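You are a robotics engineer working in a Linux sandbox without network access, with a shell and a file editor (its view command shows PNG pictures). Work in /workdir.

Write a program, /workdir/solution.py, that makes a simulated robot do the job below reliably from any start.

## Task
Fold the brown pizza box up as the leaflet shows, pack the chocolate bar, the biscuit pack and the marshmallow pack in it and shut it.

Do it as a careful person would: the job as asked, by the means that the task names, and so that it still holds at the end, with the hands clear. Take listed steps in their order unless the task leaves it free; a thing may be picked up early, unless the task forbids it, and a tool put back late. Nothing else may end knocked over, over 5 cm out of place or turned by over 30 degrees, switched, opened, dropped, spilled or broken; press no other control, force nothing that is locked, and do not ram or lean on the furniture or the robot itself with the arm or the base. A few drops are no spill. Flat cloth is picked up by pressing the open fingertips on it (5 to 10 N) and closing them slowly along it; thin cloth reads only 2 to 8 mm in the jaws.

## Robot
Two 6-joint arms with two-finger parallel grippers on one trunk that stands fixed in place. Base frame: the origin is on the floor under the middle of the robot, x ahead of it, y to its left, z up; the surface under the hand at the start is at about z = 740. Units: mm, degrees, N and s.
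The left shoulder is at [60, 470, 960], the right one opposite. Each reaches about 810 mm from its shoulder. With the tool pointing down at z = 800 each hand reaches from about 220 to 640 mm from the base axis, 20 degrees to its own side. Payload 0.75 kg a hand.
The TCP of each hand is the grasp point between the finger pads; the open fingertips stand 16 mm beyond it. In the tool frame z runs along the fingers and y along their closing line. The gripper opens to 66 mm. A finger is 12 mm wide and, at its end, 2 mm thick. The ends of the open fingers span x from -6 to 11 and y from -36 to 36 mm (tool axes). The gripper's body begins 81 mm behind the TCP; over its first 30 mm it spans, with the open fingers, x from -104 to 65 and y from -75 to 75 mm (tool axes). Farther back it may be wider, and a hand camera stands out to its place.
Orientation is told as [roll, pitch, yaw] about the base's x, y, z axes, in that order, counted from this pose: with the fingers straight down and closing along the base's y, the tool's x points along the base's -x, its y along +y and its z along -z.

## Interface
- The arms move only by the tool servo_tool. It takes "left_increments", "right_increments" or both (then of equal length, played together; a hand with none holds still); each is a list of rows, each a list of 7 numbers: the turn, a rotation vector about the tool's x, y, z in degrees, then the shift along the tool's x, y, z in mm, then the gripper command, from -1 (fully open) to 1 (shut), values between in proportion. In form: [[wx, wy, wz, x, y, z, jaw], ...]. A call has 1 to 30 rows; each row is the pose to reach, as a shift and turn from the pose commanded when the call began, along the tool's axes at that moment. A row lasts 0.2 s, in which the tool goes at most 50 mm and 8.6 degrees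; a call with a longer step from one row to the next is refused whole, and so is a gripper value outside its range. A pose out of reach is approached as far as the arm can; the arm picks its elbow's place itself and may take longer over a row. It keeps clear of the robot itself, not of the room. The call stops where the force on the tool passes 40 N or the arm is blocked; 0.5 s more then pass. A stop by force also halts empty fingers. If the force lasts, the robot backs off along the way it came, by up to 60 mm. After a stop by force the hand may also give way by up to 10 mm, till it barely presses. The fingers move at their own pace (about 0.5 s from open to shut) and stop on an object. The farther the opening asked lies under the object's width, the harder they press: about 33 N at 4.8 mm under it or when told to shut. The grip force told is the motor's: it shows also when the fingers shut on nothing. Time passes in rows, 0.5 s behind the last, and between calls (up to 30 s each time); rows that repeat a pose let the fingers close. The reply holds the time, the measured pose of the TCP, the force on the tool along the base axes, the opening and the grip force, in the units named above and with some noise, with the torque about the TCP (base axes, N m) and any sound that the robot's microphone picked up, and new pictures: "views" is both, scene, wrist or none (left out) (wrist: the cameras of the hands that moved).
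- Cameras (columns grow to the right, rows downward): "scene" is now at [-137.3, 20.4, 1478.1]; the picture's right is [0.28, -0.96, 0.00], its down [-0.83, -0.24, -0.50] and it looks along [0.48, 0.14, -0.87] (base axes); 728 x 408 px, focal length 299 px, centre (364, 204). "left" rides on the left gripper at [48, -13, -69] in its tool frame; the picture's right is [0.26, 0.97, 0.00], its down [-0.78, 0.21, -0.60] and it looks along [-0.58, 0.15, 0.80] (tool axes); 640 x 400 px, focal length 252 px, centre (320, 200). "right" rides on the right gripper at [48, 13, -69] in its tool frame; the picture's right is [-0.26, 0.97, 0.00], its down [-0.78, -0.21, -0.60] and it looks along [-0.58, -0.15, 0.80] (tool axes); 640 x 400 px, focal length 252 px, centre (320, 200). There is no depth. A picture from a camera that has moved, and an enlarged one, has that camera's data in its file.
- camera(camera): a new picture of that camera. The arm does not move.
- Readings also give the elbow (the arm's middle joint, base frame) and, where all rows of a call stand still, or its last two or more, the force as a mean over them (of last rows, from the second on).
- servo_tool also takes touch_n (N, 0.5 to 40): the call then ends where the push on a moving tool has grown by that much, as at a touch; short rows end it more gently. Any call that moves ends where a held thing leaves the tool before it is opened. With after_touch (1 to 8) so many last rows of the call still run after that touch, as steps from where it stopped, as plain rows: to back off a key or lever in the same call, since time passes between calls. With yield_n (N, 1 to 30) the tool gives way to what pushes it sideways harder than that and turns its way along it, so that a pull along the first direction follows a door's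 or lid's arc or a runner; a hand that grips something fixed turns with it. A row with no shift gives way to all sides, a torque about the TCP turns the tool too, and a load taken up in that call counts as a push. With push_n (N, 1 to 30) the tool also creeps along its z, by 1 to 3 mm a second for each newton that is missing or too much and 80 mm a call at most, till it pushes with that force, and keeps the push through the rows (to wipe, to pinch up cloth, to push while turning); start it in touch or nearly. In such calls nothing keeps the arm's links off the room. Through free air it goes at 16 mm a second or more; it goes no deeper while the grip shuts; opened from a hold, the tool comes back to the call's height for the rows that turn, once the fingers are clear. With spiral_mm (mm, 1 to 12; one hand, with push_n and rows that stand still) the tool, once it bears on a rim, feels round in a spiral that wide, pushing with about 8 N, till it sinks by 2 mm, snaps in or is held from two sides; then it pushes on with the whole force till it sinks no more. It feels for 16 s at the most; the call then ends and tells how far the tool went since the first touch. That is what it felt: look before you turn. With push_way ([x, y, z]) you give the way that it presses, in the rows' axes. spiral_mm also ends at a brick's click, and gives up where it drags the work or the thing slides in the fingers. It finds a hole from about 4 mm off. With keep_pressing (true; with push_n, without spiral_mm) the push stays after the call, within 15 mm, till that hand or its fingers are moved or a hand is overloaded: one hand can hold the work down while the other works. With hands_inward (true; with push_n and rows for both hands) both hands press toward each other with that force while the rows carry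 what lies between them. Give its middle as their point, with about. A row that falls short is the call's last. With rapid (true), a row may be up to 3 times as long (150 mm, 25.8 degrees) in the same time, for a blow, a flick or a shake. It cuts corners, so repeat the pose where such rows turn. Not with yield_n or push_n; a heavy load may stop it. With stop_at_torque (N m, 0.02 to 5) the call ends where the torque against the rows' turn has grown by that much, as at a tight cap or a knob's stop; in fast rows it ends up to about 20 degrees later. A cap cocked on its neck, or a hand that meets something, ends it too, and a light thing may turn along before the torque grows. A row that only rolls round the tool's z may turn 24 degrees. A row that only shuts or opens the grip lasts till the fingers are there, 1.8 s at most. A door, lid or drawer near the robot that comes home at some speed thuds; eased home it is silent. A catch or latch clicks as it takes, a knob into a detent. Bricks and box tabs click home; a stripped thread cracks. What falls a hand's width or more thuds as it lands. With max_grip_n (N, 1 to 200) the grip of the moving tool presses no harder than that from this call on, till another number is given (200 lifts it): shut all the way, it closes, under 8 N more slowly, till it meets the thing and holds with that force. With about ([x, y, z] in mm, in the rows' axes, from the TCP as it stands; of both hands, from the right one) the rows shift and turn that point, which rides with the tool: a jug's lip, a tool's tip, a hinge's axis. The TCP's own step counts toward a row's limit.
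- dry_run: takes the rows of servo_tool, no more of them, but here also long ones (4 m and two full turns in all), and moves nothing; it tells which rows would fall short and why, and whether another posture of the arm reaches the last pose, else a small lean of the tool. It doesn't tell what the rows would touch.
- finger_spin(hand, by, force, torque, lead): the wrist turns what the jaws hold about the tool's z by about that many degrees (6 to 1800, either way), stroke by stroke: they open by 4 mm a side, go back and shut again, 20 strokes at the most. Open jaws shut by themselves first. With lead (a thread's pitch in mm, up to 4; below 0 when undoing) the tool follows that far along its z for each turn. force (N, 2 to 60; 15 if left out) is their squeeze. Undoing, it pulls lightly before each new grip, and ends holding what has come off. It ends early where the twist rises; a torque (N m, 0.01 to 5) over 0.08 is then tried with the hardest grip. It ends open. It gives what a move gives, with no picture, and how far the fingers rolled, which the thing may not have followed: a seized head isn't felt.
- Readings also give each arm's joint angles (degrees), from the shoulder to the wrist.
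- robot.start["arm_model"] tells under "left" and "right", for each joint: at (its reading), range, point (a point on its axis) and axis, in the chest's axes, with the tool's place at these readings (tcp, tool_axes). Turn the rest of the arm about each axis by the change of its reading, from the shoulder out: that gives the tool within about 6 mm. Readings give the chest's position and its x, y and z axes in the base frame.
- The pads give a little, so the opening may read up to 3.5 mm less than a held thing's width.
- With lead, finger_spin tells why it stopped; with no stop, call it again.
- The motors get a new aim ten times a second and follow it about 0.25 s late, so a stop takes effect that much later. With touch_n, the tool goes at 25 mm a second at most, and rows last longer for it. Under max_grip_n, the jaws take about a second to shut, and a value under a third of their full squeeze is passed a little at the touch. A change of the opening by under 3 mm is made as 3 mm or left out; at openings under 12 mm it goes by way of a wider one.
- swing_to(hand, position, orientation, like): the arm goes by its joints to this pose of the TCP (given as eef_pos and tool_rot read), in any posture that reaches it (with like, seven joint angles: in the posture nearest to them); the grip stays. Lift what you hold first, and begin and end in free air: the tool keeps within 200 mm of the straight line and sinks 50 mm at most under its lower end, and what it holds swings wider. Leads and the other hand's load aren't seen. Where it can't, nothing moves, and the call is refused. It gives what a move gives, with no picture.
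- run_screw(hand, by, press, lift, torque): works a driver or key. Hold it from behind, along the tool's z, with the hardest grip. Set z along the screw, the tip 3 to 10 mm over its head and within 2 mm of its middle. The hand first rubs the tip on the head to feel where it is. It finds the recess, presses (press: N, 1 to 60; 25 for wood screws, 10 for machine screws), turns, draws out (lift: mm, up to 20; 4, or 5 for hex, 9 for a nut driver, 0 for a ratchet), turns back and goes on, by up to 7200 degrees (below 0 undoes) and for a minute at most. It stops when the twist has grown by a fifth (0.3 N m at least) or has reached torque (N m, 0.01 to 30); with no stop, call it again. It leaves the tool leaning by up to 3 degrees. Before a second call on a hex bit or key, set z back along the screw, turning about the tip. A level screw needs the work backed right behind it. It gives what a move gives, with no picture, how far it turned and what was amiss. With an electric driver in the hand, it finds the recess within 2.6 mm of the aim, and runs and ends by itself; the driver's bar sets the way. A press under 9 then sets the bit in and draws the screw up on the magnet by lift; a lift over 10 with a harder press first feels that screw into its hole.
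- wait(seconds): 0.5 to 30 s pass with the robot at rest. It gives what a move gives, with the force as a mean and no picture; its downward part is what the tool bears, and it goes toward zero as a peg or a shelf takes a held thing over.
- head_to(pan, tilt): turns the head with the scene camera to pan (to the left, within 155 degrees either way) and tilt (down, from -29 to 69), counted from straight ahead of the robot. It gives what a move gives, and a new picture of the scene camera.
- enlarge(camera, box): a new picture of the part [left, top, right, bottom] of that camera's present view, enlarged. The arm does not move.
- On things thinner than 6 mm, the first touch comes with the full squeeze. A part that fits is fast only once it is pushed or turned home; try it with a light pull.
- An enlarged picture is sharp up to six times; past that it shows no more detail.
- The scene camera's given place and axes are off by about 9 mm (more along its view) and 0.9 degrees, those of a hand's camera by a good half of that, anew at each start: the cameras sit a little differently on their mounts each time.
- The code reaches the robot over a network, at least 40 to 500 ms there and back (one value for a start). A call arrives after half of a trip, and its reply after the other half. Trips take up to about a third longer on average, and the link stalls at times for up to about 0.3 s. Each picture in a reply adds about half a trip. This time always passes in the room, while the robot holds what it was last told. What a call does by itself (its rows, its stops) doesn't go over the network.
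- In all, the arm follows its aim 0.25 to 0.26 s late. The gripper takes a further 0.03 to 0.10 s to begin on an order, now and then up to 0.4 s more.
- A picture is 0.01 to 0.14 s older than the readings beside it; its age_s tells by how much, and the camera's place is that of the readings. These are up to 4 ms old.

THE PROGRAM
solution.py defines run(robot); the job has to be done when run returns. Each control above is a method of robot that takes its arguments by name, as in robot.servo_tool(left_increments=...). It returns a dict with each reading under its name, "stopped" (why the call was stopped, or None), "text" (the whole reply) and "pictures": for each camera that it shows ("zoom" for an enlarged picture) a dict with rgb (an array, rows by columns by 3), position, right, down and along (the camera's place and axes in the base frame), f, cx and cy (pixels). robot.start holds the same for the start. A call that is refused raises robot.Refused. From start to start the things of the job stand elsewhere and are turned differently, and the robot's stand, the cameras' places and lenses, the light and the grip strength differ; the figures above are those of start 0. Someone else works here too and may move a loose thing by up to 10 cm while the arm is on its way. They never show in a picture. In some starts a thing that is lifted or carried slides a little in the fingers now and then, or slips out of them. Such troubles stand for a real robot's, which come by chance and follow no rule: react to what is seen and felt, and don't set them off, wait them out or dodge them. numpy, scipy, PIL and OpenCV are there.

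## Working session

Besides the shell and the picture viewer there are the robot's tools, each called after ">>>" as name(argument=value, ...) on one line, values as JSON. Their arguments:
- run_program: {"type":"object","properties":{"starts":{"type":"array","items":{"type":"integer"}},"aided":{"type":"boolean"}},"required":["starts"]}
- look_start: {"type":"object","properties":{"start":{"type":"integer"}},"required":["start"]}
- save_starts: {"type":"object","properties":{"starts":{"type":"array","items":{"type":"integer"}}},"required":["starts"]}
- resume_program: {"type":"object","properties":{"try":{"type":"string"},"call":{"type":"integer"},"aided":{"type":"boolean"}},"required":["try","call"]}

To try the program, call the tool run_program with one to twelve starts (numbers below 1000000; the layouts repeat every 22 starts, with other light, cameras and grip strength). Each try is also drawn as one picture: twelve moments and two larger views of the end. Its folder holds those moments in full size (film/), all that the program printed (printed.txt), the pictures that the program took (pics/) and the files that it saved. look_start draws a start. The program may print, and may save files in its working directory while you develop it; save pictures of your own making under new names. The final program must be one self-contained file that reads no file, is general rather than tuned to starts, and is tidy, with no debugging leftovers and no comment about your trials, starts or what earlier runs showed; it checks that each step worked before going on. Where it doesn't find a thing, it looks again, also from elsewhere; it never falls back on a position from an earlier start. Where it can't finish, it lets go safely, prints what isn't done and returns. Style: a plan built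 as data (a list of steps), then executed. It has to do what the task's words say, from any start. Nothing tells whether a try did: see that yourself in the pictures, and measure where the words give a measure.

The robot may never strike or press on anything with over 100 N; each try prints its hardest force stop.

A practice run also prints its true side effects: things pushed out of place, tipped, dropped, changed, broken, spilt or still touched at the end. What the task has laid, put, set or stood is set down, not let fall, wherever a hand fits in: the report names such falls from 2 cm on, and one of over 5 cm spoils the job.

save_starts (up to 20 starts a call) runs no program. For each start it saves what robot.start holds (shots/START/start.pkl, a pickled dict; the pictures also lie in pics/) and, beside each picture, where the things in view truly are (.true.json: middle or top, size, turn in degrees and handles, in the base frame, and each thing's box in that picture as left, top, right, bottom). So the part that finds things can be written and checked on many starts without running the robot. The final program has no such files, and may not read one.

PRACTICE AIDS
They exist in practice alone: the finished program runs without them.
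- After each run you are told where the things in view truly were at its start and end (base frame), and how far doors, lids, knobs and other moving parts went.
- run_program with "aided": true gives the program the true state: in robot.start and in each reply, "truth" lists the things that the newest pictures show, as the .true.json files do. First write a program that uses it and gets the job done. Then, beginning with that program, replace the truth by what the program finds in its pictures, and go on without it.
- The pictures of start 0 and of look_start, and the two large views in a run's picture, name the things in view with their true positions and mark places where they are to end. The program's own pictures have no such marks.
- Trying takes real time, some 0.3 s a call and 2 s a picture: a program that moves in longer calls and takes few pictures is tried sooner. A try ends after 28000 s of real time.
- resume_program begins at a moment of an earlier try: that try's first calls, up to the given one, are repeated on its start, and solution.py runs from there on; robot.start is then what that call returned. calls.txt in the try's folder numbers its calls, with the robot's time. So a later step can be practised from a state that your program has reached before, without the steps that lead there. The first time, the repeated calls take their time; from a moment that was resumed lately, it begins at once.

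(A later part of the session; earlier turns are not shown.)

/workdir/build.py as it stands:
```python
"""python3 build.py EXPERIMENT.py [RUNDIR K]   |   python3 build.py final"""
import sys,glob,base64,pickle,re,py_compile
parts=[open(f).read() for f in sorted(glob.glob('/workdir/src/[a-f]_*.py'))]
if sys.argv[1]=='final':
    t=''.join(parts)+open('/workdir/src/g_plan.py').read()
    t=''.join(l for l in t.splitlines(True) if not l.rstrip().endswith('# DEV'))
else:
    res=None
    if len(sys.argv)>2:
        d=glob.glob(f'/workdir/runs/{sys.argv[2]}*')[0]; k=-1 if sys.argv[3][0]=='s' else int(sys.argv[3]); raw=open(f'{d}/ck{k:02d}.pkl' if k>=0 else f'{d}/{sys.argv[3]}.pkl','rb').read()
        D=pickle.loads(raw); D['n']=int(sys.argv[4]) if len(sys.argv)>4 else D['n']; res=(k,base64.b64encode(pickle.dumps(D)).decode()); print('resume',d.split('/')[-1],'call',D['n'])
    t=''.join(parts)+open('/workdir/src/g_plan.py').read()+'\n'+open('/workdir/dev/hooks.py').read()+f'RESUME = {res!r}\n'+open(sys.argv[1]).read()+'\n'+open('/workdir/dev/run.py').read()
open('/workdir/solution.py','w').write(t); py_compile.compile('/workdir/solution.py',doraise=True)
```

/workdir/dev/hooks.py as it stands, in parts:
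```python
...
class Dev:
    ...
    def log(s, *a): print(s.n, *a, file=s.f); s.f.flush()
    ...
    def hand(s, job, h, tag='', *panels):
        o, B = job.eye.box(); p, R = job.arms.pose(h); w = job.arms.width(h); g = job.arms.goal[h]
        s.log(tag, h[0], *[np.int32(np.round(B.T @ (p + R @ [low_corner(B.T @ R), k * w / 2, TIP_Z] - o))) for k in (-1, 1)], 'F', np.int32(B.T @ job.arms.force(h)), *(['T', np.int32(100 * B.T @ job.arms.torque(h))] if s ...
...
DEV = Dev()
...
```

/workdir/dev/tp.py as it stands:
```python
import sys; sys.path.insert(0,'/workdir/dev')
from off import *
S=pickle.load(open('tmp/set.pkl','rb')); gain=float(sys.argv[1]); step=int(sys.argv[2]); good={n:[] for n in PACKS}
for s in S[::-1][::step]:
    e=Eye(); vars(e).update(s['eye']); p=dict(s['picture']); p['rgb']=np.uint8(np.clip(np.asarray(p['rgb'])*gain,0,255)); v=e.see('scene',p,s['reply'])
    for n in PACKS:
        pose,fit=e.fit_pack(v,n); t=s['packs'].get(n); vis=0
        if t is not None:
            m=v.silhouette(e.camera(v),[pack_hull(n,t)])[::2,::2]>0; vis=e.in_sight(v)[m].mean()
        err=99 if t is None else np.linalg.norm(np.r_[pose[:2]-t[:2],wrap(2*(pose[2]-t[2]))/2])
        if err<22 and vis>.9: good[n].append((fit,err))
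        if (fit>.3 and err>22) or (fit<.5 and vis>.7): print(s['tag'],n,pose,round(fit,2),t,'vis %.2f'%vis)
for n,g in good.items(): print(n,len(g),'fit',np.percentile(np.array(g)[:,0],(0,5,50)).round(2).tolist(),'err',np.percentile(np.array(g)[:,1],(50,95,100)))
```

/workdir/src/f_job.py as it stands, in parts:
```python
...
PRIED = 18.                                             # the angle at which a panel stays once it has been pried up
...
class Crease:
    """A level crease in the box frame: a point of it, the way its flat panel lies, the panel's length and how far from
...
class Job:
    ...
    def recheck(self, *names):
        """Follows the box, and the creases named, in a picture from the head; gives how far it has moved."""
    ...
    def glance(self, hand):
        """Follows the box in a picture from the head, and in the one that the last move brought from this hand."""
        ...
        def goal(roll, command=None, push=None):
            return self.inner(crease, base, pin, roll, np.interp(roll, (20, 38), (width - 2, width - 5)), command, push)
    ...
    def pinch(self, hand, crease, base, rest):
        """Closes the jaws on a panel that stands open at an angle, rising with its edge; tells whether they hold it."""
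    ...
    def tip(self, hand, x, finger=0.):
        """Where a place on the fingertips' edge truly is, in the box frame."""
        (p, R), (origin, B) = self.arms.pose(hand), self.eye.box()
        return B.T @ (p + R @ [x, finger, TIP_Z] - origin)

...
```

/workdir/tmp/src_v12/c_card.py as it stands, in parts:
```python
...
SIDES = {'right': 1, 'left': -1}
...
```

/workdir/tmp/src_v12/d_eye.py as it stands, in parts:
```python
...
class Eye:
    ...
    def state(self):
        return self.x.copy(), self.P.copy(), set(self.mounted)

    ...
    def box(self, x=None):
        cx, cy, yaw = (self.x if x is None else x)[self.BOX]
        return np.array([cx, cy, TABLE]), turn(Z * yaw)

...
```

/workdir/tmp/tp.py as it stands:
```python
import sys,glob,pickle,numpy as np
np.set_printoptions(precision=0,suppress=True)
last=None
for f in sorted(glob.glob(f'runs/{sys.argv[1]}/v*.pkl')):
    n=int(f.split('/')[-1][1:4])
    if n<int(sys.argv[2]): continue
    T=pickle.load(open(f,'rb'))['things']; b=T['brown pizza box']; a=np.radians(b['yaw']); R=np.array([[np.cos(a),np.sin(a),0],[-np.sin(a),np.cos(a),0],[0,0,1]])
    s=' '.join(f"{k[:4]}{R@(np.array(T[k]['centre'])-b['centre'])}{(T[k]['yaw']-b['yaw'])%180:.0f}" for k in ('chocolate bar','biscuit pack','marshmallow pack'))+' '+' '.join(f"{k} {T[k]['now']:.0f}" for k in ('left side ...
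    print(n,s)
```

```bash
cd /workdir && for d in runs/107_* runs/11[12]_*; do r=${d##*/}; n=$(grep -m1 "packed" $d/log.txt | awk '{print $1}'); echo -n "${r/_start/ }: "; python3 tmp/tp.py $r $n | sed 's/  */ /g; s/\[ /[/g; s/choc//; s/\. /,/g; s/\.\]/ /g' | awk '{split($2,a,","); x=substr(a[1],2); if(NR==1|| (x-px)^2>4 || (a[2]-py)^2>9 || ($3-pt)^2>4){printf "%s:(%s,%s,%s) ",$1,x,a[2],$3; px=x;py=a[2];pt=$3}}'; echo " | $(grep -E 'packed' $d/log.txt | sed 's/\[ */[/' | awk '{print $1 $3}' | tr '\n' ' ')"; done
```

```text
107 330: 533:(-42,3,90) 546:(-54,4,93)  | 533[-42.1 546[-6.1 559[41.9 
107 331: 520:(-43,2,92) 532:(-50,2,92)  | 520[-43.2 532[-3.6 545[42.6 
107 334: 502:(-42,6,90) 514:(-53,7,90)  | 502[-42. 514[-5.1 527[40.9 
107 336: 538:(-41,3,91) 550:(-56,4,92)  | 538[-41.1 550[-8.1 562[44. 
107 338: 686:(-43,5,91)  | 686[-42.6 699[2.9 
107 339: 482:(-42,5,90) 494:(-54,4,92)  | 482[-41.9 494[-7. 507[43. 
107 341: 515:(-43,5,91) 527:(-53,6,92)  | 515[-43. 527[-7.1 539[42.9 
107 343: 537:(-41,3,91) 549:(-52,3,91)  | 537[-41. 549[-4. 561[41. 
107 344: 485:(-41,2,92) 497:(-51,4,91)  | 485[-41. 497[-5. 509[44. 
107 346: 539:(-41,1,91) 551:(-54,1,92)  | 539[-41. 551[-7. 564[43.9 
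107 348: 520:(-44,6,91) 532:(-52,6,92)  | 520[-44. 532[-5.1 551[41. 
107 350: 594:(-42,3,90) 606:(-47,3,91)  | 594[-42. 606[-2. 619[44. 
111 354: 623:(-43,4,91) 630:(-41,16,87) 637:(-44,12,88) 649:(-53,12,89) 668:(-53,22,86) 675:(-58,16,88)  | 623[-43. 649[-6.7 661[42.2 
111 364: 611:(-41,6,90) 625:(-43,2,92) 637:(-53,4,92) 664:(-56,14,90) 671:(-58,6,91)  | 611[-41.1 637[-6.8 657[44.1 
111 367: 528:(-43,1,91) 535:(-42,17,87) 542:(-45,10,89) 554:(-52,12,89) 582:(-52,22,86) 589:(-57,11,89)  | 528[-43. 554[-5.8 575[43.5 
111 369: 596:(-41,2,91) 622:(-49,4,91) 642:(-52,4,91) 656:(-55,5,90)  | 596[-41. 622[-2.8 642[43. 
111 373: 591:(-42,3,90) 617:(-49,6,90) 645:(-52,5,90) 652:(-56,6,90)  | 591[-42.2 617[-7.9 638[44.7 
111 380: 545:(-41,3,91) 552:(-40,14,88) 559:(-43,10,89) 571:(-51,12,88) 590:(-51,25,86)  | 545[-41.1 571[-5.9 583[43.2 
111 381: 519:(-44,4,90)  | 519[-44. 
111 404: 629:(-42,5,90) 656:(-49,6,91)  | 629[-42.2 656[-1.3 684[43.8 
111 426: 542:(-42,1,90) 556:(-46,1,90) 569:(-54,3,89) 611:(-58,8,87)  | 542[-42. 569[-5. 597[43. 
111 448: 552:(-41,1,90)  | 552[-41. 
112 125: 515:(-41,4,91) 541:(-52,5,92) 576:(-56,4,92)  | 515[-41.1 541[-4.9 562[43.3 
112 162: 635:(-40,2,90) 662:(-50,0,92) 689:(-51,5,90)  | 635[-40.3 662[-1.1 682[43. 
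112 331: 499:(-43,4,91) 513:(-60,2,84)  | 499[-43. 525[-10.6 538[42.5 
112 381: 505:(-42,1,91) 512:(-45,-7,93) 519:(-46,-2,91) 531:(-52,-1,92) 550:(-54,-9,94) 557:(-54,3,90)  | 505[-42. 531[-7. 543[45. 
112 440: 557:(-44,4,89) 571:(-50,3,90) 584:(-57,4,91) 611:(-61,2,91)  | 557[-44. 584[-9.6 597[43.5 
112 441: 498:(-42,5,90) 524:(-49,5,90)  | 498[-42. 524[-1.8 537[44.2 
112 442: 540:(-42,3,90) 566:(-52,5,91)  | 540[-42. 566[-4.8 578[43.2 
112 443: 528:(-42,1,91) 554:(-56,3,92) 589:(-59,1,92)  | 528[-42. 554[-8.8 575[43.5 
112 444: 517:(-42,4,90) 544:(-48,10,90) 564:(-52,3,91) 571:(-51,17,87)  | 517[-41.9 544[-1.9 557[43.1 
112 445: 545:(-41,1,92) 572:(-50,4,91) 598:(-53,4,91)  | 545[-41. 572[-3.7 584[40.5 
112 448: 567:(-40,2,90) 574:(-43,-6,92) 594:(-53,-5,92) 621:(-56,-11,93) 628:(-56,1,89)  | 567[-40. 594[-5.7 614[42.8 
112 78: 544:(-42,1,90) 570:(-51,4,91)  | 544[-42. 570[-4.8 590[43.2 
```

```bash
cd /workdir && cat dev/run.py; ls dev/x1*.py | tail -8
sed -n '427,432p' runs/112_start162/calls.txt; grep -h "pinched" runs/11[12]*/log.txt runs/107*/log.txt | sed 's/  */ /g; s/\[ /[/g' | awk '{k=$(NF-1); n[k]++; if($3=="anew") a[k]++} END{for(k in n) print k,n[k],a[k]}'; grep -h "pinched" runs/112*/log.txt | sed 's/  */ /g; s/\[ /[/g' | grep -E " (lw|rw) " | head -30
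```

```text
def run(robot):
    DEV.fake = robot.fake_box if type(robot).__name__ == 'Fake' else False; DEV.n = -1; DEV.called(robot.start)
    job = Job(robot); first = 0
    if DEV.fake: DEV.things = robot.things
    if RESUME:
        first = RESUME[0] + 1; DEV.load(job, RESUME[1]); DEV.fake and type(robot).resume(robot, job); job.overview = job.view = job.eye.see('scene', job.arms.call('camera', camera='scene')['pictures']['scene'], job.arms.reply)
    try:
        for k, step in list(enumerate(PLAN))[first:]:
            DEV.step = k; DEV.log('==', k, step[0], 't', job.arms.reply['time_s'])
            if not perform(robot, job, *step): DEV.log('GAVE UP'); break
            DEV.state(job, f'ck{k}'); DEV.save(job, k)
    except Exception:
        DEV.trouble(job); print('EXC', traceback.format_exc().strip().split('\n')[-1][:80])
    DEV.log('END t', job.arms.reply['time_s'])
dev/x1.py
dev/x102.py
dev/x103.py
dev/x110.py
dev/x111.py
dev/x112.py
427 1055.7 s servo_tool
428 1059.3 s servo_tool
429 1063.6 s servo_tool
430 1064.3 s enlarge
431 1067.9 s servo_tool
432 1071.1 s servo_tool
inner 35 1
ls 44 9
lw 41 6
rs 38 2
flap 36 2
rw 36 2
400 pinched r [-91 272 33] [-89 272 33] F [-10 -3 -3] w 2.0 g 29.9 lw 89.6
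474 pinched r [93 269 31] [91 269 31] F [6 0 1] w 2.0 g 30.3 rw 89.3
517 pinched r [-91 271 33] [-89 271 33] F [-10 -4 -4] w 1.9 g 32.6 lw 89.0
587 pinched r [91 272 32] [93 272 32] F [7 2 0] w 1.9 g 32.3 rw 90.0
371 pinched r [-90 273 33] [-88 273 33] F [-9 -3 -3] w 2.3 g 13.7 lw 89.1
372 pinched anew r [-89 273 33] [-87 273 33] F [-8 -4 0] w 1.8 g 33.1 lw 89.7
447 pinched r [89 272 33] [87 272 33] F [1 0 1] w 2.0 g 32.9 rw 87.4
375 pinched r [-90 273 34] [-88 274 34] F [-9 -3 -3] w 1.9 g 31.5 lw 89.9
454 pinched r [93 271 31] [91 271 31] F [8 1 2] w 1.9 g 31.1 rw 89.5
426 pinched r [-90 272 33] [-88 272 33] F [-6 -2 -3] w 1.9 g 22.5 lw 88.9
515 pinched r [94 271 31] [92 271 31] F [7 0 1] w 1.9 g 22.9 rw 89.5
373 pinched r [-92 274 33] [-89 274 33] F [-10 -3 -4] w 2.5 g 10.1 lw 88.9
374 pinched anew r [-91 274 33] [-88 274 33] F [-8 -3 -1] w 2.2 g 26.6 lw 89.3
446 pinched r [90 269 32] [93 269 32] F [7 0 0] w 2.2 g 27.1 rw 88.5
422 pinched r [-91 272 34] [-89 272 34] F [-10 -5 -4] w 1.8 g 33.0 lw 89.7
494 pinched r [94 271 31] [92 271 31] F [7 1 0] w 1.9 g 32.8 rw 89.7
397 pinched r [-90 272 32] [-88 272 32] F [-9 -4 -3] w 1.9 g 25.3 lw 88.5
485 pinched r [87 272 31] [89 272 31] F [4 3 2] w 1.9 g 30.4 rw 88.3
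401 pinched r [-91 273 33] [-89 273 33] F [-8 -3 -3] w 2.6 g 12.4 lw 88.8
402 pinched anew r [-90 273 33] [-88 273 33] F [-4 0 0] w 1.9 g 33.3 lw 89.3
475 pinched r [91 270 32] [93 270 32] F [6 0 1] w 1.9 g 32.8 rw 89.4
400 pinched r [-89 274 32] [-87 274 32] F [-8 -5 -3] w 2.0 g 25.4 lw 88.5
491 pinched r [93 271 30] [91 271 30] F [7 2 0] w 2.0 g 29.1 rw 90.0
436 pinched r [-91 271 33] [-89 271 33] F [-9 -5 -4] w 2.0 g 29.8 lw 88.9
509 pinched r [96 272 31] [91 272 31] F [8 4 1] w 4.9 g 3.4 rw 78.9
510 pinched anew r [89 272 32] [87 272 32] F [3 1 0] w 2.2 g 30.1 rw 87.8
424 pinched r [-91 270 34] [-89 270 34] F [-10 -4 -3] w 1.7 g 33.5 lw 89.6
501 pinched r [91 273 32] [89 273 32] F [3 0 1] w 2.0 g 33.5 rw 88.5
```

```bash
cd /workdir && cat > dev/x113.py <<'E'
GRIP = 200
def test(job):
    job.arms.reply = job.arms.robot.start
    side = 'left' if job.tip('right', 2.5)[0] < 0 else 'right'
    crease = Crease(side + ' wing', (87.3 * SIDES[side], 272), SIDES[side] * X, 43.2, 35)
    base = job.eye.box()[1].T @ job.arms.goal['right'].R
    job.glance('right'); DEV.state(job, 'pried'); DEV.hand(job, 'left')
    move = job.arms.move
    def patched(paths, **o):
        if o.get('max_grip_n') == 200: o['max_grip_n'] = GRIP
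        return move(paths, **o)
    job.arms.move = patched
    DEV.log(job.pinch('right', crease, base, PRIED)); DEV.hand(job, 'left')
    job.recheck(); DEV.state(job)
TRIES = 1
PLAN = [('test', None, test, ())]
E
python3 build.py dev/x113.py 112_start162 s429
```

```text
resume 112_start162 call 429
```

>>> resume_program(try="112_start162", call=429, aided=true)

```text
start 162: the program ran to its end; ended at 1073 s after 5 calls; force stops 0; side effects: treat box is still touched; treat box left dust is still touched; picture: runs/113_start162/film.png
truly, at the start (base frame, mm): brown pizza box middle [353.0, -161.0, 741.0], turned 155.0 degrees; chocolate bar middle [606.0, 248.0, 748.0], turned -171.0 degrees; brown pizza box inside top [352.0, -163.0, 743.0], turned 155.0 degrees; biscuit pack middle [466.0, 71.0, 751.0], turned -35.0 degrees; marshmallow pack middle [650.0, 111.0, 751.0], turned -110.0 degrees; brown pizza box inner wall middle [428.0, 2.0, 741.0], turned to -0.0 degrees (shut 90.0, open 0.0); brown pizza box right front ear middle [298.0, -1.0, 741.0], turned to -0.0 degrees (shut 90.0, open 0.0); brown pizza box wall top middle [416.0, -24.0, 741.0], turned to -0.0 degrees (shut 90.0, open 0.0); brown pizza box right side middle [247.0, -112.0, 741.0], turned to 0.0 degrees (shut 90.0, open 0.0); brown pizza box front wall middle [404.0, -50.0, 741.0], turned to -0.0 degrees (shut 90.0, open 0.0); brown pizza box back wall middle [302.0, -272.0, 741.0], turned to -0.0 degrees (shut 90.0, open 0.0); brown pizza box left side middle [460.0, -210.0, 741.0], turned to 0.0 degrees (shut 90.0, open 0.0); brown pizza box left front ear middle [511.0, -99.0, 741.0], turned to -0.0 degrees (shut 90.0, open 0.0); brown pizza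 box left back ear middle [409.0, -321.0, 741.0], turned to 0.0 degrees (shut 90.0, open 0.0); brown pizza box lid middle [253.0, -379.0, 741.0], turned to 0.0 degrees (shut 90.0, open 0.0); brown pizza box left lid wing middle [349.0, -427.0, 741.0], turned to 0.0 degrees (shut 90.0, open 0.0)
truly, at the end (base frame, mm): brown pizza box middle [408.0, -11.0, 741.0], turned 176.0 degrees; chocolate bar middle [606.0, 248.0, 748.0], turned -171.0 degrees; brown pizza box inside top [408.0, -12.0, 743.0], turned 176.0 degrees; biscuit pack middle [653.0, 333.0, 751.0], turned -12.0 degrees; marshmallow pack middle [650.0, 111.0, 751.0], turned -110.0 degrees; brown pizza box left lid wing middle [477.0, -259.0, 768.0], turned to 88.7 degrees (shut 90.0, open 0.0); brown pizza box left side middle [499.0, -18.0, 767.0], turned to 90.9 degrees (shut 90.0, open 0.0); brown pizza box right side middle [316.0, -3.0, 767.0], turned to 89.2 degrees (shut 90.0, open 0.0); brown pizza box left back ear middle [463.0, -110.0, 767.0], turned to 86.6 degrees (shut 90.0, open 0.0); brown pizza box right back ear middle [337.0, -102.0, 767.0], turned to 82.8 degrees (shut 90.0, open 0.0); brown pizza box back wall middle [399.0, -132.0, 744.0], turned to 4.5 degrees (shut 90.0, open 0.0); brown pizza box lid middle [390.0, -249.0, 748.0], turned to -2.8 degrees (shut 90.0, open 0.0); brown pizza box inner wall middle [415.0, 79.0, 767.0], turned to 89.3 degrees (shut 90.0, open 0.0); brown pizza box lid flap middle [382.0, -352.0, 768.0], turned to 53.0 degrees (shut 90.0, open 0.0); brown pizza box front wall middle [416.0, 86.0, 767.0], turned to 89.4 degrees (shut 90.0, open 0.0); brown pizza box wall top middle [415.0, 83.0, 793.0], turned to 89.9 degrees (shut 90.0, open 0.0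)
truly, parts that move: brown pizza box inner wall turns from 90 (shut) to 0 (open) degrees: -0 at the start, -0 to 123.2 on the way, 89.3 at the end; brown pizza box right front ear turns from 90 (shut) to 0 (open) degrees: -0 at the start, -74.7 to 150.7 on the way, 89.6 at the end; brown pizza box wall top turns from 90 (shut) to 0 (open) degrees: -0 at the start, -0.4 to 91.3 on the way, 89.9 at the end; brown pizza box right side turns from 90 (shut) to 0 (open) degrees: 0 at the start, 0 to 161.3 on the way, 89.2 at the end; brown pizza box front wall turns from 90 (shut) to 0 (open) degrees: -0 at the start, -0.1 to 90.6 on the way, 89.4 at the end; brown pizza box back wall turns from 90 (shut) to 0 (open) degrees: -0 at the start, -2.4 to 90.5 on the way, 4.5 at the end; brown pizza box left side turns from 90 (shut) to 0 (open) degrees: 0 at the start, 0 to 153.7 on the way, 90.9 at the end; brown pizza box left front ear turns from 90 (shut) to 0 (open) degrees: -0 at the start, -49 to 156.3 on the way, 89.6 at the end
```

```bash
cd /workdir; ./L 113_start162 0 999 200; grep -h -B1 "TROUBLE.*take pinch" runs/08*/log.txt runs/09*/log.txt runs/1*/log.txt | grep STOP | cut -c1-100; sed -i 's/^GRIP = .*/GRIP = 12/' dev/x113.py; python3 build.py dev/x113.py 112_start162 s429
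```

```text
430 == 0 test t 1063.6
431 pried box [405.2 -15.6 175.3] 0.65 [408.0, -10.0, 741.0] 176.0 0 back 2~1/1 lid -3~2/-1 flap 54~1/53 rbe 84~2/83 lbe 88~1/87 lw 22~2/34
431 l [-33 21 3] [33 24 3] F [0 0 22] w 66.0 g 0.0
432 pinched r [-91 272 33] [-89 272 33] F [-9 -5 -4] w 2.4 g 12.4 lw 88.3
433 pinched anew r [-90 272 33] [-88 272 33] F [-7 -3 0] w 1.9 g 31.8 lw 88.6
433 True
433 l [-33 20 4] [33 23 3] F [0 0 23] w 66.0 g 0.0
434 box [405.6 -16.4 175.2] 0.8 [408.0, -11.0, 741.0] 176.0 0 back 4~1/4 lid -2~2/-3 flap 54~1/53 rbe 84~2/83 lbe 88~1/87 lw 22~2/89
434 ck0 box [405.6 -16.4 175.2] 0.8 [408.0, -11.0, 741.0] 176.0 0 back 4~1/4 lid -2~2/-3 flap 54~1/53 rbe 84~2/83 lbe 88~1/87 lw 22~2/89
434 END t 1071.9
537    STOP stopped in row 13 (right hand): the force on the tool passed its limit at 40 N (the read
780    STOP stopped in row 11 (left hand): the force on the tool passed its limit at 40 N (the readi
289    STOP stopped in row 9 (right hand): the force on the tool passed its limit at 40 N (the readi
309    STOP stopped in row 10 (left hand): the force on the tool passed its limit at 40 N (the readi
320    STOP stopped in row 9 (left hand): the force on the tool passed its limit at 40 N (the readin
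434    STOP stopped in row 11 (left hand): the force on the tool passed its limit at 40 N (the readi
370    STOP stopped in row 13 (left hand): the force on the tool passed its limit at 45 N (the readi
572    STOP stopped in row 10 (left hand): the force on the tool passed its limit at 46 N (the readi
502    STOP stopped in row 9 (right hand): the force on the tool passed its limit at 40 N (the readi
492    STOP stopped in row 9 (right hand): the force on the tool passed its limit at 40 N (the readi
509    STOP stopped in row 14 (left hand): the force on the tool passed its limit at 40 N (the readi
431    STOP stopped in row 12 (left hand): the force on the tool passed its limit at 81 N (the readi
resume 112_start162 call 429
```

>>> resume_program(try="112_start162", call=429, aided=true)

```text
start 162: the program ran to its end; ended at 1071 s after 4 calls; force stops 0; side effects: treat box is still touched; picture: runs/114_start162/film.png
truly, at the start (base frame, mm): brown pizza box middle [353.0, -161.0, 741.0], turned 155.0 degrees; chocolate bar middle [606.0, 248.0, 748.0], turned -171.0 degrees; brown pizza box inside top [352.0, -163.0, 743.0], turned 155.0 degrees; biscuit pack middle [466.0, 71.0, 751.0], turned -35.0 degrees; marshmallow pack middle [650.0, 111.0, 751.0], turned -110.0 degrees; brown pizza box inner wall middle [428.0, 2.0, 741.0], turned to -0.0 degrees (shut 90.0, open 0.0); brown pizza box right front ear middle [298.0, -1.0, 741.0], turned to -0.0 degrees (shut 90.0, open 0.0); brown pizza box wall top middle [416.0, -24.0, 741.0], turned to -0.0 degrees (shut 90.0, open 0.0); brown pizza box right side middle [247.0, -112.0, 741.0], turned to 0.0 degrees (shut 90.0, open 0.0); brown pizza box front wall middle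 [404.0, -50.0, 741.0], turned to -0.0 degrees (shut 90.0, open 0.0); brown pizza box back wall middle [302.0, -272.0, 741.0], turned to -0.0 degrees (shut 90.0, open 0.0); brown pizza box left side middle [460.0, -210.0, 741.0], turned to 0.0 degrees (shut 90.0, open 0.0); brown pizza box left front ear middle [511.0, -99.0, 741.0], turned to -0.0 degrees (shut 90.0, open 0.0); brown pizza box left back ear middle [409.0, -321.0, 741.0], turned to 0.0 degrees (shut 90.0, open 0.0); brown pizza box lid middle [253.0, -379.0, 741.0], turned to 0.0 degrees (shut 90.0, open 0.0); brown pizza box left lid wing middle [349.0, -427.0, 741.0], turned to 0.0 degrees (shut 90.0, open 0.0)
truly, at the end (base frame, mm): brown pizza box middle [408.0, -10.0, 741.0], turned 176.0 degrees; chocolate bar middle [606.0, 248.0, 748.0], turned -171.0 degrees; brown pizza box inside top [407.0, -12.0, 743.0], turned 176.0 degrees; biscuit pack middle [653.0, 333.0, 751.0], turned -12.0 degrees; marshmallow pack middle [650.0, 111.0, 751.0], turned -110.0 degrees; brown pizza box left lid wing middle [492.0, -260.0, 753.0], turned to 33.6 degrees (shut 90.0, open 0.0); brown pizza box left side middle [498.0, -17.0, 767.0], turned to 90.9 degrees (shut 90.0, open 0.0); brown pizza box right side middle [316.0, -3.0, 767.0], turned to 89.2 degrees (shut 90.0, open 0.0); brown pizza box left back ear middle [463.0, -109.0, 767.0], turned to 86.6 degrees (shut 90.0, open 0.0); brown pizza box right back ear middle [337.0, -102.0, 767.0], turned to 82.9 degrees (shut 90.0, open 0.0); brown pizza box back wall middle [398.0, -132.0, 742.0], turned to 0.7 degrees (shut 90.0, open 0.0); brown pizza box lid middle [389.0, -249.0, 742.0], turned to -0.9 degrees (shut 90.0, open 0.0); brown pizza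 box inner wall middle [414.0, 79.0, 767.0], turned to 89.3 degrees (shut 90.0, open 0.0); brown pizza box lid flap middle [381.0, -352.0, 758.0], turned to 53.1 degrees (shut 90.0, open 0.0); brown pizza box front wall middle [415.0, 87.0, 767.0], turned to 89.4 degrees (shut 90.0, open 0.0); brown pizza box wall top middle [415.0, 83.0, 793.0], turned to 89.9 degrees (shut 90.0, open 0.0)
truly, parts that move: brown pizza box inner wall turns from 90 (shut) to 0 (open) degrees: -0 at the start, -0 to 89.3 on the way, 89.3 at the end; brown pizza box right front ear turns from 90 (shut) to 0 (open) degrees: -0 at the start, -0 to -0 on the way, -0 at the end; brown pizza box wall top turns from 90 (shut) to 0 (open) degrees: -0 at the start, -0 to 89.9 on the way, 89.9 at the end; brown pizza box right side turns from 90 (shut) to 0 (open) degrees: 0 at the start, 0 to 89.2 on the way, 89.2 at the end; brown pizza box front wall turns from 90 (shut) to 0 (open) degrees: -0 at the start, -0 to 89.4 on the way, 89.4 at the end; brown pizza box back wall turns from 90 (shut) to 0 (open) degrees: -0 at the start, -0 to 0.7 on the way, 0.7 at the end; brown pizza box left side turns from 90 (shut) to 0 (open) degrees: 0 at the start, 0 to 90.9 on the way, 90.9 at the end; brown pizza box left front ear turns from 90 (shut) to 0 (open) degrees: -0 at the start, -0 to -0 on the way, -0 at the end
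```

```bash
cd /workdir; ./L 114_start162 0 999 200
```

```text
430 == 0 test t 1063.6
431 pried box [405.2 -15.6 175.3] 0.62 [408.0, -10.0, 741.0] 176.0 0 back 2~1/1 lid -3~2/-1 flap 54~1/53 rbe 84~2/83 lbe 88~1/87 lw 22~2/34
431 l [-33 21 3] [33 24 3] F [0 0 22] w 66.0 g 0.0
432 pinched r [-96 272 32] [-78 272 33] F [-3 -2 -3] w 18.2 g 0.0 lw 33.6
432 False
432 l [-33 21 3] [33 24 3] F [0 0 22] w 66.0 g 0.2
433 box [405.2 -15.7 175.3] 0.92 [408.0, -10.0, 741.0] 176.0 0 back 3~1/1 lid -3~2/-1 flap 54~1/53 rbe 84~2/83 lbe 88~1/87 lw 22~2/34
433 ck0 box [405.2 -15.7 175.3] 0.92 [408.0, -10.0, 741.0] 176.0 0 back 3~1/1 lid -3~2/-1 flap 54~1/53 rbe 84~2/83 lbe 88~1/87 lw 22~2/34
433 END t 1070.1
```

```bash
cd /workdir && python3 build.py final && wc solution.py && grep -n "DEV\|open(\|truth" solution.py; python3 -m pyflakes solution.py 2>&1 | head; python3 - <<'E'
import ast,re,collections
t=open('/workdir/solution.py').read(); tree=ast.parse(t)
names=[n.name for n in ast.walk(tree) if isinstance(n,(ast.FunctionDef,ast.ClassDef))]+[x.id for n in tree.body if isinstance(n,ast.Assign) for tg in n.targets for x in ast.walk(tg) if isinstance(x,ast.Name)]
print([n for n in names if len(re.findall(r'\b'+n+r'\b',t))<2])
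for f in ast.walk(tree):
    if isinstance(f,ast.FunctionDef):
        st={x.id for x in ast.walk(f) if isinstance(x,ast.Name) and isinstance(x.ctx,ast.Store)}|{a.arg for a in f.args.args}; ld={x.id for x in ast.walk(f) if isinstance(x,ast.Name) and isinstance(x.ctx,ast.Load)}
        u=st-ld-{'_','self'}
        if u: print(f.name,u)
at=set(re.findall(r'self\.(\w+)',t)); print([a for a in at if len(re.findall(r'\b'+a+r'\b',t))<2])
print(max(map(len,t.split('\n'))))
E
cat src/c_card.py; sed -n 1,200p src/d_eye.py | grep -v "# DEV$"
```

```text
  1832  12596 100989 solution.py
python3.13: No module named pyflakes
['run']
[]
153
# ------------------------------------------------------------------------------------------ the blank

def mirror(points, sx=1, sy=1):
    return [(x * sx, y * sy) for x, y in points]


def across(*points):
    return list(points) + mirror(points[::-1], -1)


CARD = 3.
SIDES = {'right': 1, 'left': -1}
EAR = [(94.5, 93.2), (141.1, 93.2), (141.1, 132), (131.3, 152.4), (94.5, 152.4)]
WING = [(87.3, 151.5), (103.5, 161), (118.5, 177), (127, 192), (130.5, 207), (130.5, 306.5), (87.3, 323)]
TAB = [(34, -201), (67.5, -201), (66.5, -206), (35, -206)]
# Each panel: the panel it hangs on, a point of its crease, the way it lies from there, its flat outlines.
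# The floor's angle is how far the tray is rocked up about the back wall's crease.
PANELS = {
    'floor': (None, (0, 96.7), (0, -1), [across((93, -96.6), (93, 96.7))]),
    'front': ('floor', (0, -96.6), (0, -1), [across((93.5, -96.6), (93.5, -147.7))]),
    'rim': ('front', (0, -147.7), (0, -1), [across((89.5, -147.7), (89.5, -154.2))]),
    'inner': ('rim', (0, -154.2), (0, -1), [across((89.4, -154.2), (86.8, -202.3)), TAB, mirror(TAB, -1)]),
    'back': ('floor', (0, 96.7), (0, 1), [across((92.5, 96.7), (92.5, 147.5))]),
    'lid': ('back', (0, 147.5), (0, 1), [across((87.3, 147.5), (87.3, 331))]),
    'flap': ('lid', (0, 331), (0, 1), [across((83.2, 331), (71, 372.7))])}
for _side, _sign in SIDES.items():
    PANELS[_side + ' side'] = ('floor', (91.5 * _sign, 0), (_sign, 0),
                               [mirror([(91.5, -93.2), (143, -93.2), (143, 93.2), (91.5, 93.2)], _sign)])
    PANELS[_side + ' front ear'] = (_side + ' side', (0, -93.2), (0, -1), [mirror(EAR, _sign, -1)])
    PANELS[_side + ' back ear'] = (_side + ' side', (0, 93.2), (0, 1), [mirror(EAR, _sign)])
    PANELS[_side + ' wing'] = ('lid', (87.3 * _sign, 0), (_sign, 0), [mirror(WING, _sign)])
NAMES = list(PANELS)
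# A stretch of the cut edge that faces up when a panel stands: its ends on the flat blank.
CUT_EDGES = {}
for _side, _sign in SIDES.items():
    for _part, _ends in (('side', [(143, -85), (143, 85)]), ('front ear', [(141.1, -103), (141.1, -131)]),
                         ('back ear', [(141.1, 103), (141.1, 131)]), ('wing', [(130.5, 210), (130.5, 303)])):
        CUT_EDGES[f'{_side} {_part}'] = mirror(_ends, _sign)
SWING = {name: (-60, 110) for name in NAMES if 'ear' in name} | {'lid': (-25, 95), 'back': (0, 95), 'front': (0, 95), 'rim': (0, 95)}
OUTLINES = [(i, np.array(points, float)) for i, name in enumerate(NAMES) for points in PANELS[name][3]]


def panel_frames(angles):
    """For each panel, the rotation and shift from the flat blank to the box frame (angles: one a panel)."""
    R, t = {None: np.eye(3)}, {None: np.zeros(3)}
    for (name, (parent, crease, way, _)), angle in zip(PANELS.items(), angles):
        crease, fold = np.array([*crease, CARD / 2]), turn(np.array([way[1], -way[0], 0]) * angle)
        R[name], t[name] = R[parent] @ fold, R[parent] @ (crease - fold @ crease) + t[parent]
    return np.array([R[name] for name in NAMES]), np.array([t[name] for name in NAMES])


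def card_hulls(frames):
    return [np.vstack([np.c_[points, np.full(len(points), z)] for z in (0, CARD)]) @ frames[0][i].T + frames[1][i]
            for i, points in OUTLINES]


def edge_samples(step=5.):
    """Points on the edges of both faces of each panel: their panels, flat places and edge directions."""
    rows = []
    for i, points in OUTLINES:
        for a, b in zip(points, np.roll(points, -1, 0)):
            count = max(1, int(np.linalg.norm(b - a) / step))
            rows += [[i, *(a + (k + .5) / count * (b - a)), z, *unit(b - a), 0] for k in range(count) for z in (0, CARD)]
    rows = np.array(rows)
    return rows[:, 0].astype(int), rows[:, 1:4], rows[:, 4:]


EDGE_PANEL, EDGE_POINT, EDGE_WAY = edge_samples()


def place(frames, panels, points):
    return np.einsum('nij,nj->ni', frames[0][panels], points) + frames[1][panels]


def on_panel(name, point, angles):
    """Where a point of the flat blank lies when the creases named stand at these angles."""
    return place(panel_frames([angles.get(k, 0.) for k in NAMES]), [NAMES.index(name)], np.array([point], float))[0]


# Each pack: its length, width and height, and the range of its hue (blue over red, counted from the card's).
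PACKS = {'chocolate bar': ((125, 40, 17), (.36, 9)), 'biscuit pack': ((125, 42, 22), (-9, .12)),
         'marshmallow pack': ((125, 44, 22), (.12, .36))}


def pack_hull(name, pose, height=0.):
    length, width, tall = PACKS[name][0]
    return block((-length / 2, -width / 2, 0), (length / 2, width / 2, tall)) @ turn(Z * pose[2]).T + [*pose[:2], TABLE + height]


def finger_samples():
    """Points on the outline of the open fingertips (tool frame), edge directions and points inside."""
    rows = []
    for s in (-1, 1):
        near, far = np.array([8.8, 33.3 * s, 17.]), np.array([-1.5, 33.3 * s, 17.])
        for start, way, spots in ((near, far - near, np.linspace(.2, .8, 6)),
                                  (far, np.array([-.14, 0, -1]), np.linspace(2, 10, 5)),
                                  (near, np.array([.2, .46 * s, -1]), np.linspace(2, 14, 7))):
            rows += [[start + u * way, unit(way), (near + far) / 2 - 10 * Z] for u in spots]
    return np.array(rows).transpose(1, 0, 2)


FINGER_POINT, FINGER_WAY, FINGER_INSIDE = finger_samples()


# --------------------------------------------------------------------------------------------- seeing

BROWN, GREY, GREEN = (.16, -.27), (0, .02), (-.2, -.17)  # card, robot's plate and table: logs of red and blue over green
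CELL = 4.
MAP = np.dstack(np.mgrid[100:900:CELL, -600:600:CELL])  # x and y of each cell in a map of the table


def disc(radius):
    return cv2.getStructuringElement(cv2.MORPH_ELLIPSE, (2 * radius + 1,) * 2)


def beyond_box(yaw, size):
    """For a patch of a map, how far each cell lies outside a turned rectangle in its middle."""
    return (abs(np.dstack(np.mgrid[-24:25, -24:25]) * CELL @ turn(Z * yaw)[:2, :2]) - np.array(size) / 2).max(2)


def cells(points):
    """Where points lie on a map: column, row."""
    return (points[..., 1::-1] - MAP[0, 0, ::-1]) / CELL


def footprint(hulls):
    """A map with 1 under these convex pieces."""
    mask = np.zeros(MAP.shape[:2], np.uint8)
    for hull in hulls:
        cv2.fillConvexPoly(mask, cv2.convexHull(np.int32(np.round(cells(hull)))), 1)
    return mask


def share_of(values, shape):
    """For each cell of a map, the weighted mean of its values under a shape that is laid there."""
    return cv2.filter2D(values, -1, np.float32(shape / abs(shape).sum()), borderType=cv2.BORDER_CONSTANT)


class View:
    """A picture with its camera's data (a hand camera's in the tool frame) and the readings of the arms."""

    def __init__(self, camera, picture, reply, gains):
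        self.camera, self.rgb = camera, np.asarray(picture['rgb'])
        self.size = np.array(self.rgb.shape[1::-1])
        self.f, self.centre = picture['f'], np.array([picture['cx'], picture['cy']]) - .5
        self.p = np.array(picture['position'], float)
        self.C = Rotation.from_matrix(np.c_[picture['right'], picture['down'], picture['along']]).as_matrix()
        self.q = {hand: joints_of(hand, *read_pose(reply, hand)) for hand in HANDS}
        self.widths = {hand: reply[hand + '_grip_width'] for hand in HANDS}
        self.open = camera in HANDS and self.widths[camera] > 65.3
        if camera in HANDS:
            p, R = read_pose(reply, camera)
            self.p, self.C = R.T @ (self.p - p), R.T @ self.C
        self.hidden = np.zeros(2 * self.size[::-1], np.uint8)
        self.develop(gains)

    def develop(self, gains):
        self.smooth = cv2.GaussianBlur(np.float32(self.rgb * gains), (0, 0), .8) + 6
        red, self.green, blue = cv2.split(self.smooth)
        self.redness, self.blueness = np.log(red / self.green), np.log(blue / self.green)
        self.brown = 2 * red - self.green - blue
        self.tone = np.clip(np.minimum(self.redness, -.04 - self.blueness) / .08, -1, 1)    # 1 on card, -1 off it

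    def project(self, pose, points):
        d = (points - pose[0]) @ pose[1]
        return self.centre + self.f * d[..., :2] / np.maximum(d[..., 2:], 1)

    def normals(self, pose, points, ways):
        uv = self.project(pose, points)
        n = (self.project(pose, points + .2 * ways) - uv)[:, ::-1] * [1, -1]
        return uv, n / (np.linalg.norm(n, axis=1)[:, None] + 1e-9)

    @staticmethod
    def sample(image, uv):
        uv = np.float32(uv)
        return cv2.remap(image, uv[..., 0], uv[..., 1], cv2.INTER_LINEAR)

    def profiles(self, image, uv, n, steps):
        line = uv[:, None] + n[:, None] * steps[:, None]
        return np.mean([self.sample(image, line + o * n[:, None, ::-1] * [1, -1]) for o in (-1.5, 0, 1.5)], 0)

    def silhouette(self, pose, hulls):
        """Convex pieces as this camera should see them, drawn at twice the picture's size."""
        mask = np.zeros(2 * self.size[::-1], np.uint8)
        for Q in hulls:
            depth = (Q - pose[0]) @ pose[1][:, 2] - 20
            a, b = np.nonzero((depth[:, None] > 0) & (depth <= 0))
            Q = np.vstack([Q[depth > 0], Q[a] + (Q[b] - Q[a]) * (depth[a] / (depth[a] - depth[b]))[:, None]])
            if len(Q) > 2:
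                cv2.fillConvexPoly(mask, cv2.convexHull(np.int32(self.project(pose, Q) * 8 + 2)), 1, shift=2)
        return mask

    def card_edges(self, pose, frames, reach):
        """Matches the outline of the blank with steps from card to table: samples, normals, places found."""
        mask, points = self.silhouette(pose, card_hulls(frames)), place(frames, EDGE_PANEL, EDGE_POINT)
        uv, n = self.normals(pose, points, place(frames, EDGE_PANEL, EDGE_POINT + EDGE_WAY) - points)

        def covered(d, mask=mask):
            at = np.clip(np.round((uv + n * d) * 2 + .5), 0, 2 * self.size - 1).astype(int)
            return mask[at[:, 1], at[:, 0]] > 0
        n *= np.where(covered(3), -1, 1)[:, None]
        seen = np.nonzero(((points - pose[0]) @ pose[1][:, 2] > 30) & (uv > 6).all(1) & (uv < self.size - 7).all(1)
                          & covered(-2) & ~(covered(1) | covered(3) | covered(5) | covered(0, self.hidden)))[0]
        uv, n, self.expected = uv[seen], n[seen], len(seen)
        if not len(seen):
            return seen, n, uv
        steps = np.arange(-reach - 4, reach + 4.1, .5)
        tone = self.profiles(self.tone, uv, n, steps)
        total, k, rows = np.cumsum(tone, 1), np.arange(8, len(steps) - 8), np.arange(len(seen))
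        score = np.minimum(total[:, k - 1] - total[:, k - 8], total[:, k] - total[:, k + 7]) / 7
        score *= (tone[:, k] > 0) & (tone[:, k + 1] <= 0)
        best = np.argmax((score > .2) * (1.5 - abs(steps[k]) / reach + .3 * score), 1)
        uv = uv + n * steps[k[best], None]
        fall = -np.diff(self.profiles(self.brown, uv, n, np.arange(-4, 3.1, .5)))
        fall = np.maximum(fall - .4 * fall.max(1)[:, None], 0) + 1e-6
        uv += n * (fall @ np.arange(-3.75, 3, .5) / fall.sum(1))[:, None]
        found = (score[rows, best] > .2) & (self.sample(self.hidden, 2 * uv[None])[0] == 0)
        return seen[found], n[found], uv[found]

    def finger_normals(self, mount):
        uv, n = self.normals(mount, FINGER_POINT, FINGER_WAY)
        return uv, n * np.sign(((uv - self.project(mount, FINGER_INSIDE)) * n).sum(1))[:, None]

    def finger_edges(self, mount, reach=4):
        uv, n = self.finger_normals(mount)
        steps = np.arange(-reach - 1, reach + 1.1, .25)
        light = self.profiles(self.green, uv, n, steps)
        rise = light[:, 8:] - light[:, :-8]
        weight = np.maximum(rise - .6 * rise.max(1)[:, None], 0)
        shift = (weight * steps[4:-4]).sum(1) / (weight.sum(1) + 1e-9)
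        found = np.nonzero(rise.max(1) > 25)[0]
        return found, n[found], (uv + n * shift[:, None])[found]

    def find_fingers(self):
        """The shift of the camera on its mount at which the open fingertips are where the picture has them."""
        n = self.finger_normals((self.p, self.C))[1]
        grid = np.stack(np.meshgrid(*[np.arange(-r, r + .1) for r in (12, 11, 18)]), -1).reshape(-1, 1, 3)
        uv = self.project((self.p, self.C), FINGER_POINT - grid)
        light = np.log(self.green)
        contrast = np.clip(self.sample(light, uv + 2.5 * n) - self.sample(light, uv - 2.5 * n), -.6, .6)
        return grid[contrast.mean(1).argmax(), 0]


class Eye:
    """One running estimate, with its covariance, of all that the pictures tell.

    It holds the scene camera's error, each arm's joint offsets and camera mount, the pose of the box
    and the angle of each crease.
    """
    ERROR = {'scene': np.arange(0, 6), 'left': np.arange(6, 18), 'right': np.arange(18, 30)}
    BOX, ANGLES = np.arange(30, 33), np.arange(33, 33 + len(NAMES))

    def __init__(self):
        arm = [1.2, .7, .7, 2, 2, 2, 4, 4, 7, .4, .4, .4]
        spread = np.array([6, 6, 12, .7, .7, .7] + 2 * arm + [.01] * (3 + len(NAMES)))
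        self.x, self.P = np.zeros(len(spread)), np.diag(spread ** 2)
        self.mounted, self.limp, self.gains = set(), set(), {camera: np.ones(3) for camera in self.ERROR}
        self.carried = []

    def see(self, camera, picture, reply):
        return View(camera, picture, reply, self.gains[camera])

    def balance(self, view, hulls, colour):
        """Takes the colour cast out of a camera's pictures, by a thing whose colour is known."""
        light = np.log(view.rgb[view.silhouette(self.camera(view), hulls)[::2, ::2] > 0] + 1.)
        if len(light) > 500:
            self.gains[view.camera] = np.exp([colour[0], 0, colour[1]] - np.median(light - light[:, 1:2], 0))
            view.develop(self.gains[view.camera])

    def state(self):
        return self.x.copy(), self.P.copy(), set(self.mounted)

    def restore(self, state):
        self.x, self.P, self.mounted = (part.copy() for part in state)

    def offsets(self, hand):
        return self.x[self.ERROR[hand][:6]]

    def box(self, x=None):
        cx, cy, yaw = (self.x if x is None else x)[self.BOX]
        return np.array([cx, cy, TABLE]), turn(Z * yaw)

    def box_hulls(self, pose=None):
        cx, cy, yaw = self.x[self.BOX] if pose is None else pose
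        return [hull @ turn(Z * yaw).T + [cx, cy, TABLE] for hull in card_hulls(panel_frames(self.x[self.ANGLES]))]

    def index(self, name):
        return self.ANGLES[NAMES.index(name)]

    def angle(self, name):
        return self.x[self.index(name)]

    def doubt(self, name):
        return self.P[self.index(name), self.index(name)] ** .5

    def expect(self, name, angle, spread):
        self.forget([self.index(name)], [angle], [spread])

    def forget(self, indices, values, spreads):
        self.x[indices], self.P[indices], self.P[:, indices] = values, 0, 0
        self.P[indices, indices] = np.square(spreads)

    def loosen(self, shift, yaw):
        """Allows for the box, and the panels that hang in the air, having moved."""
```

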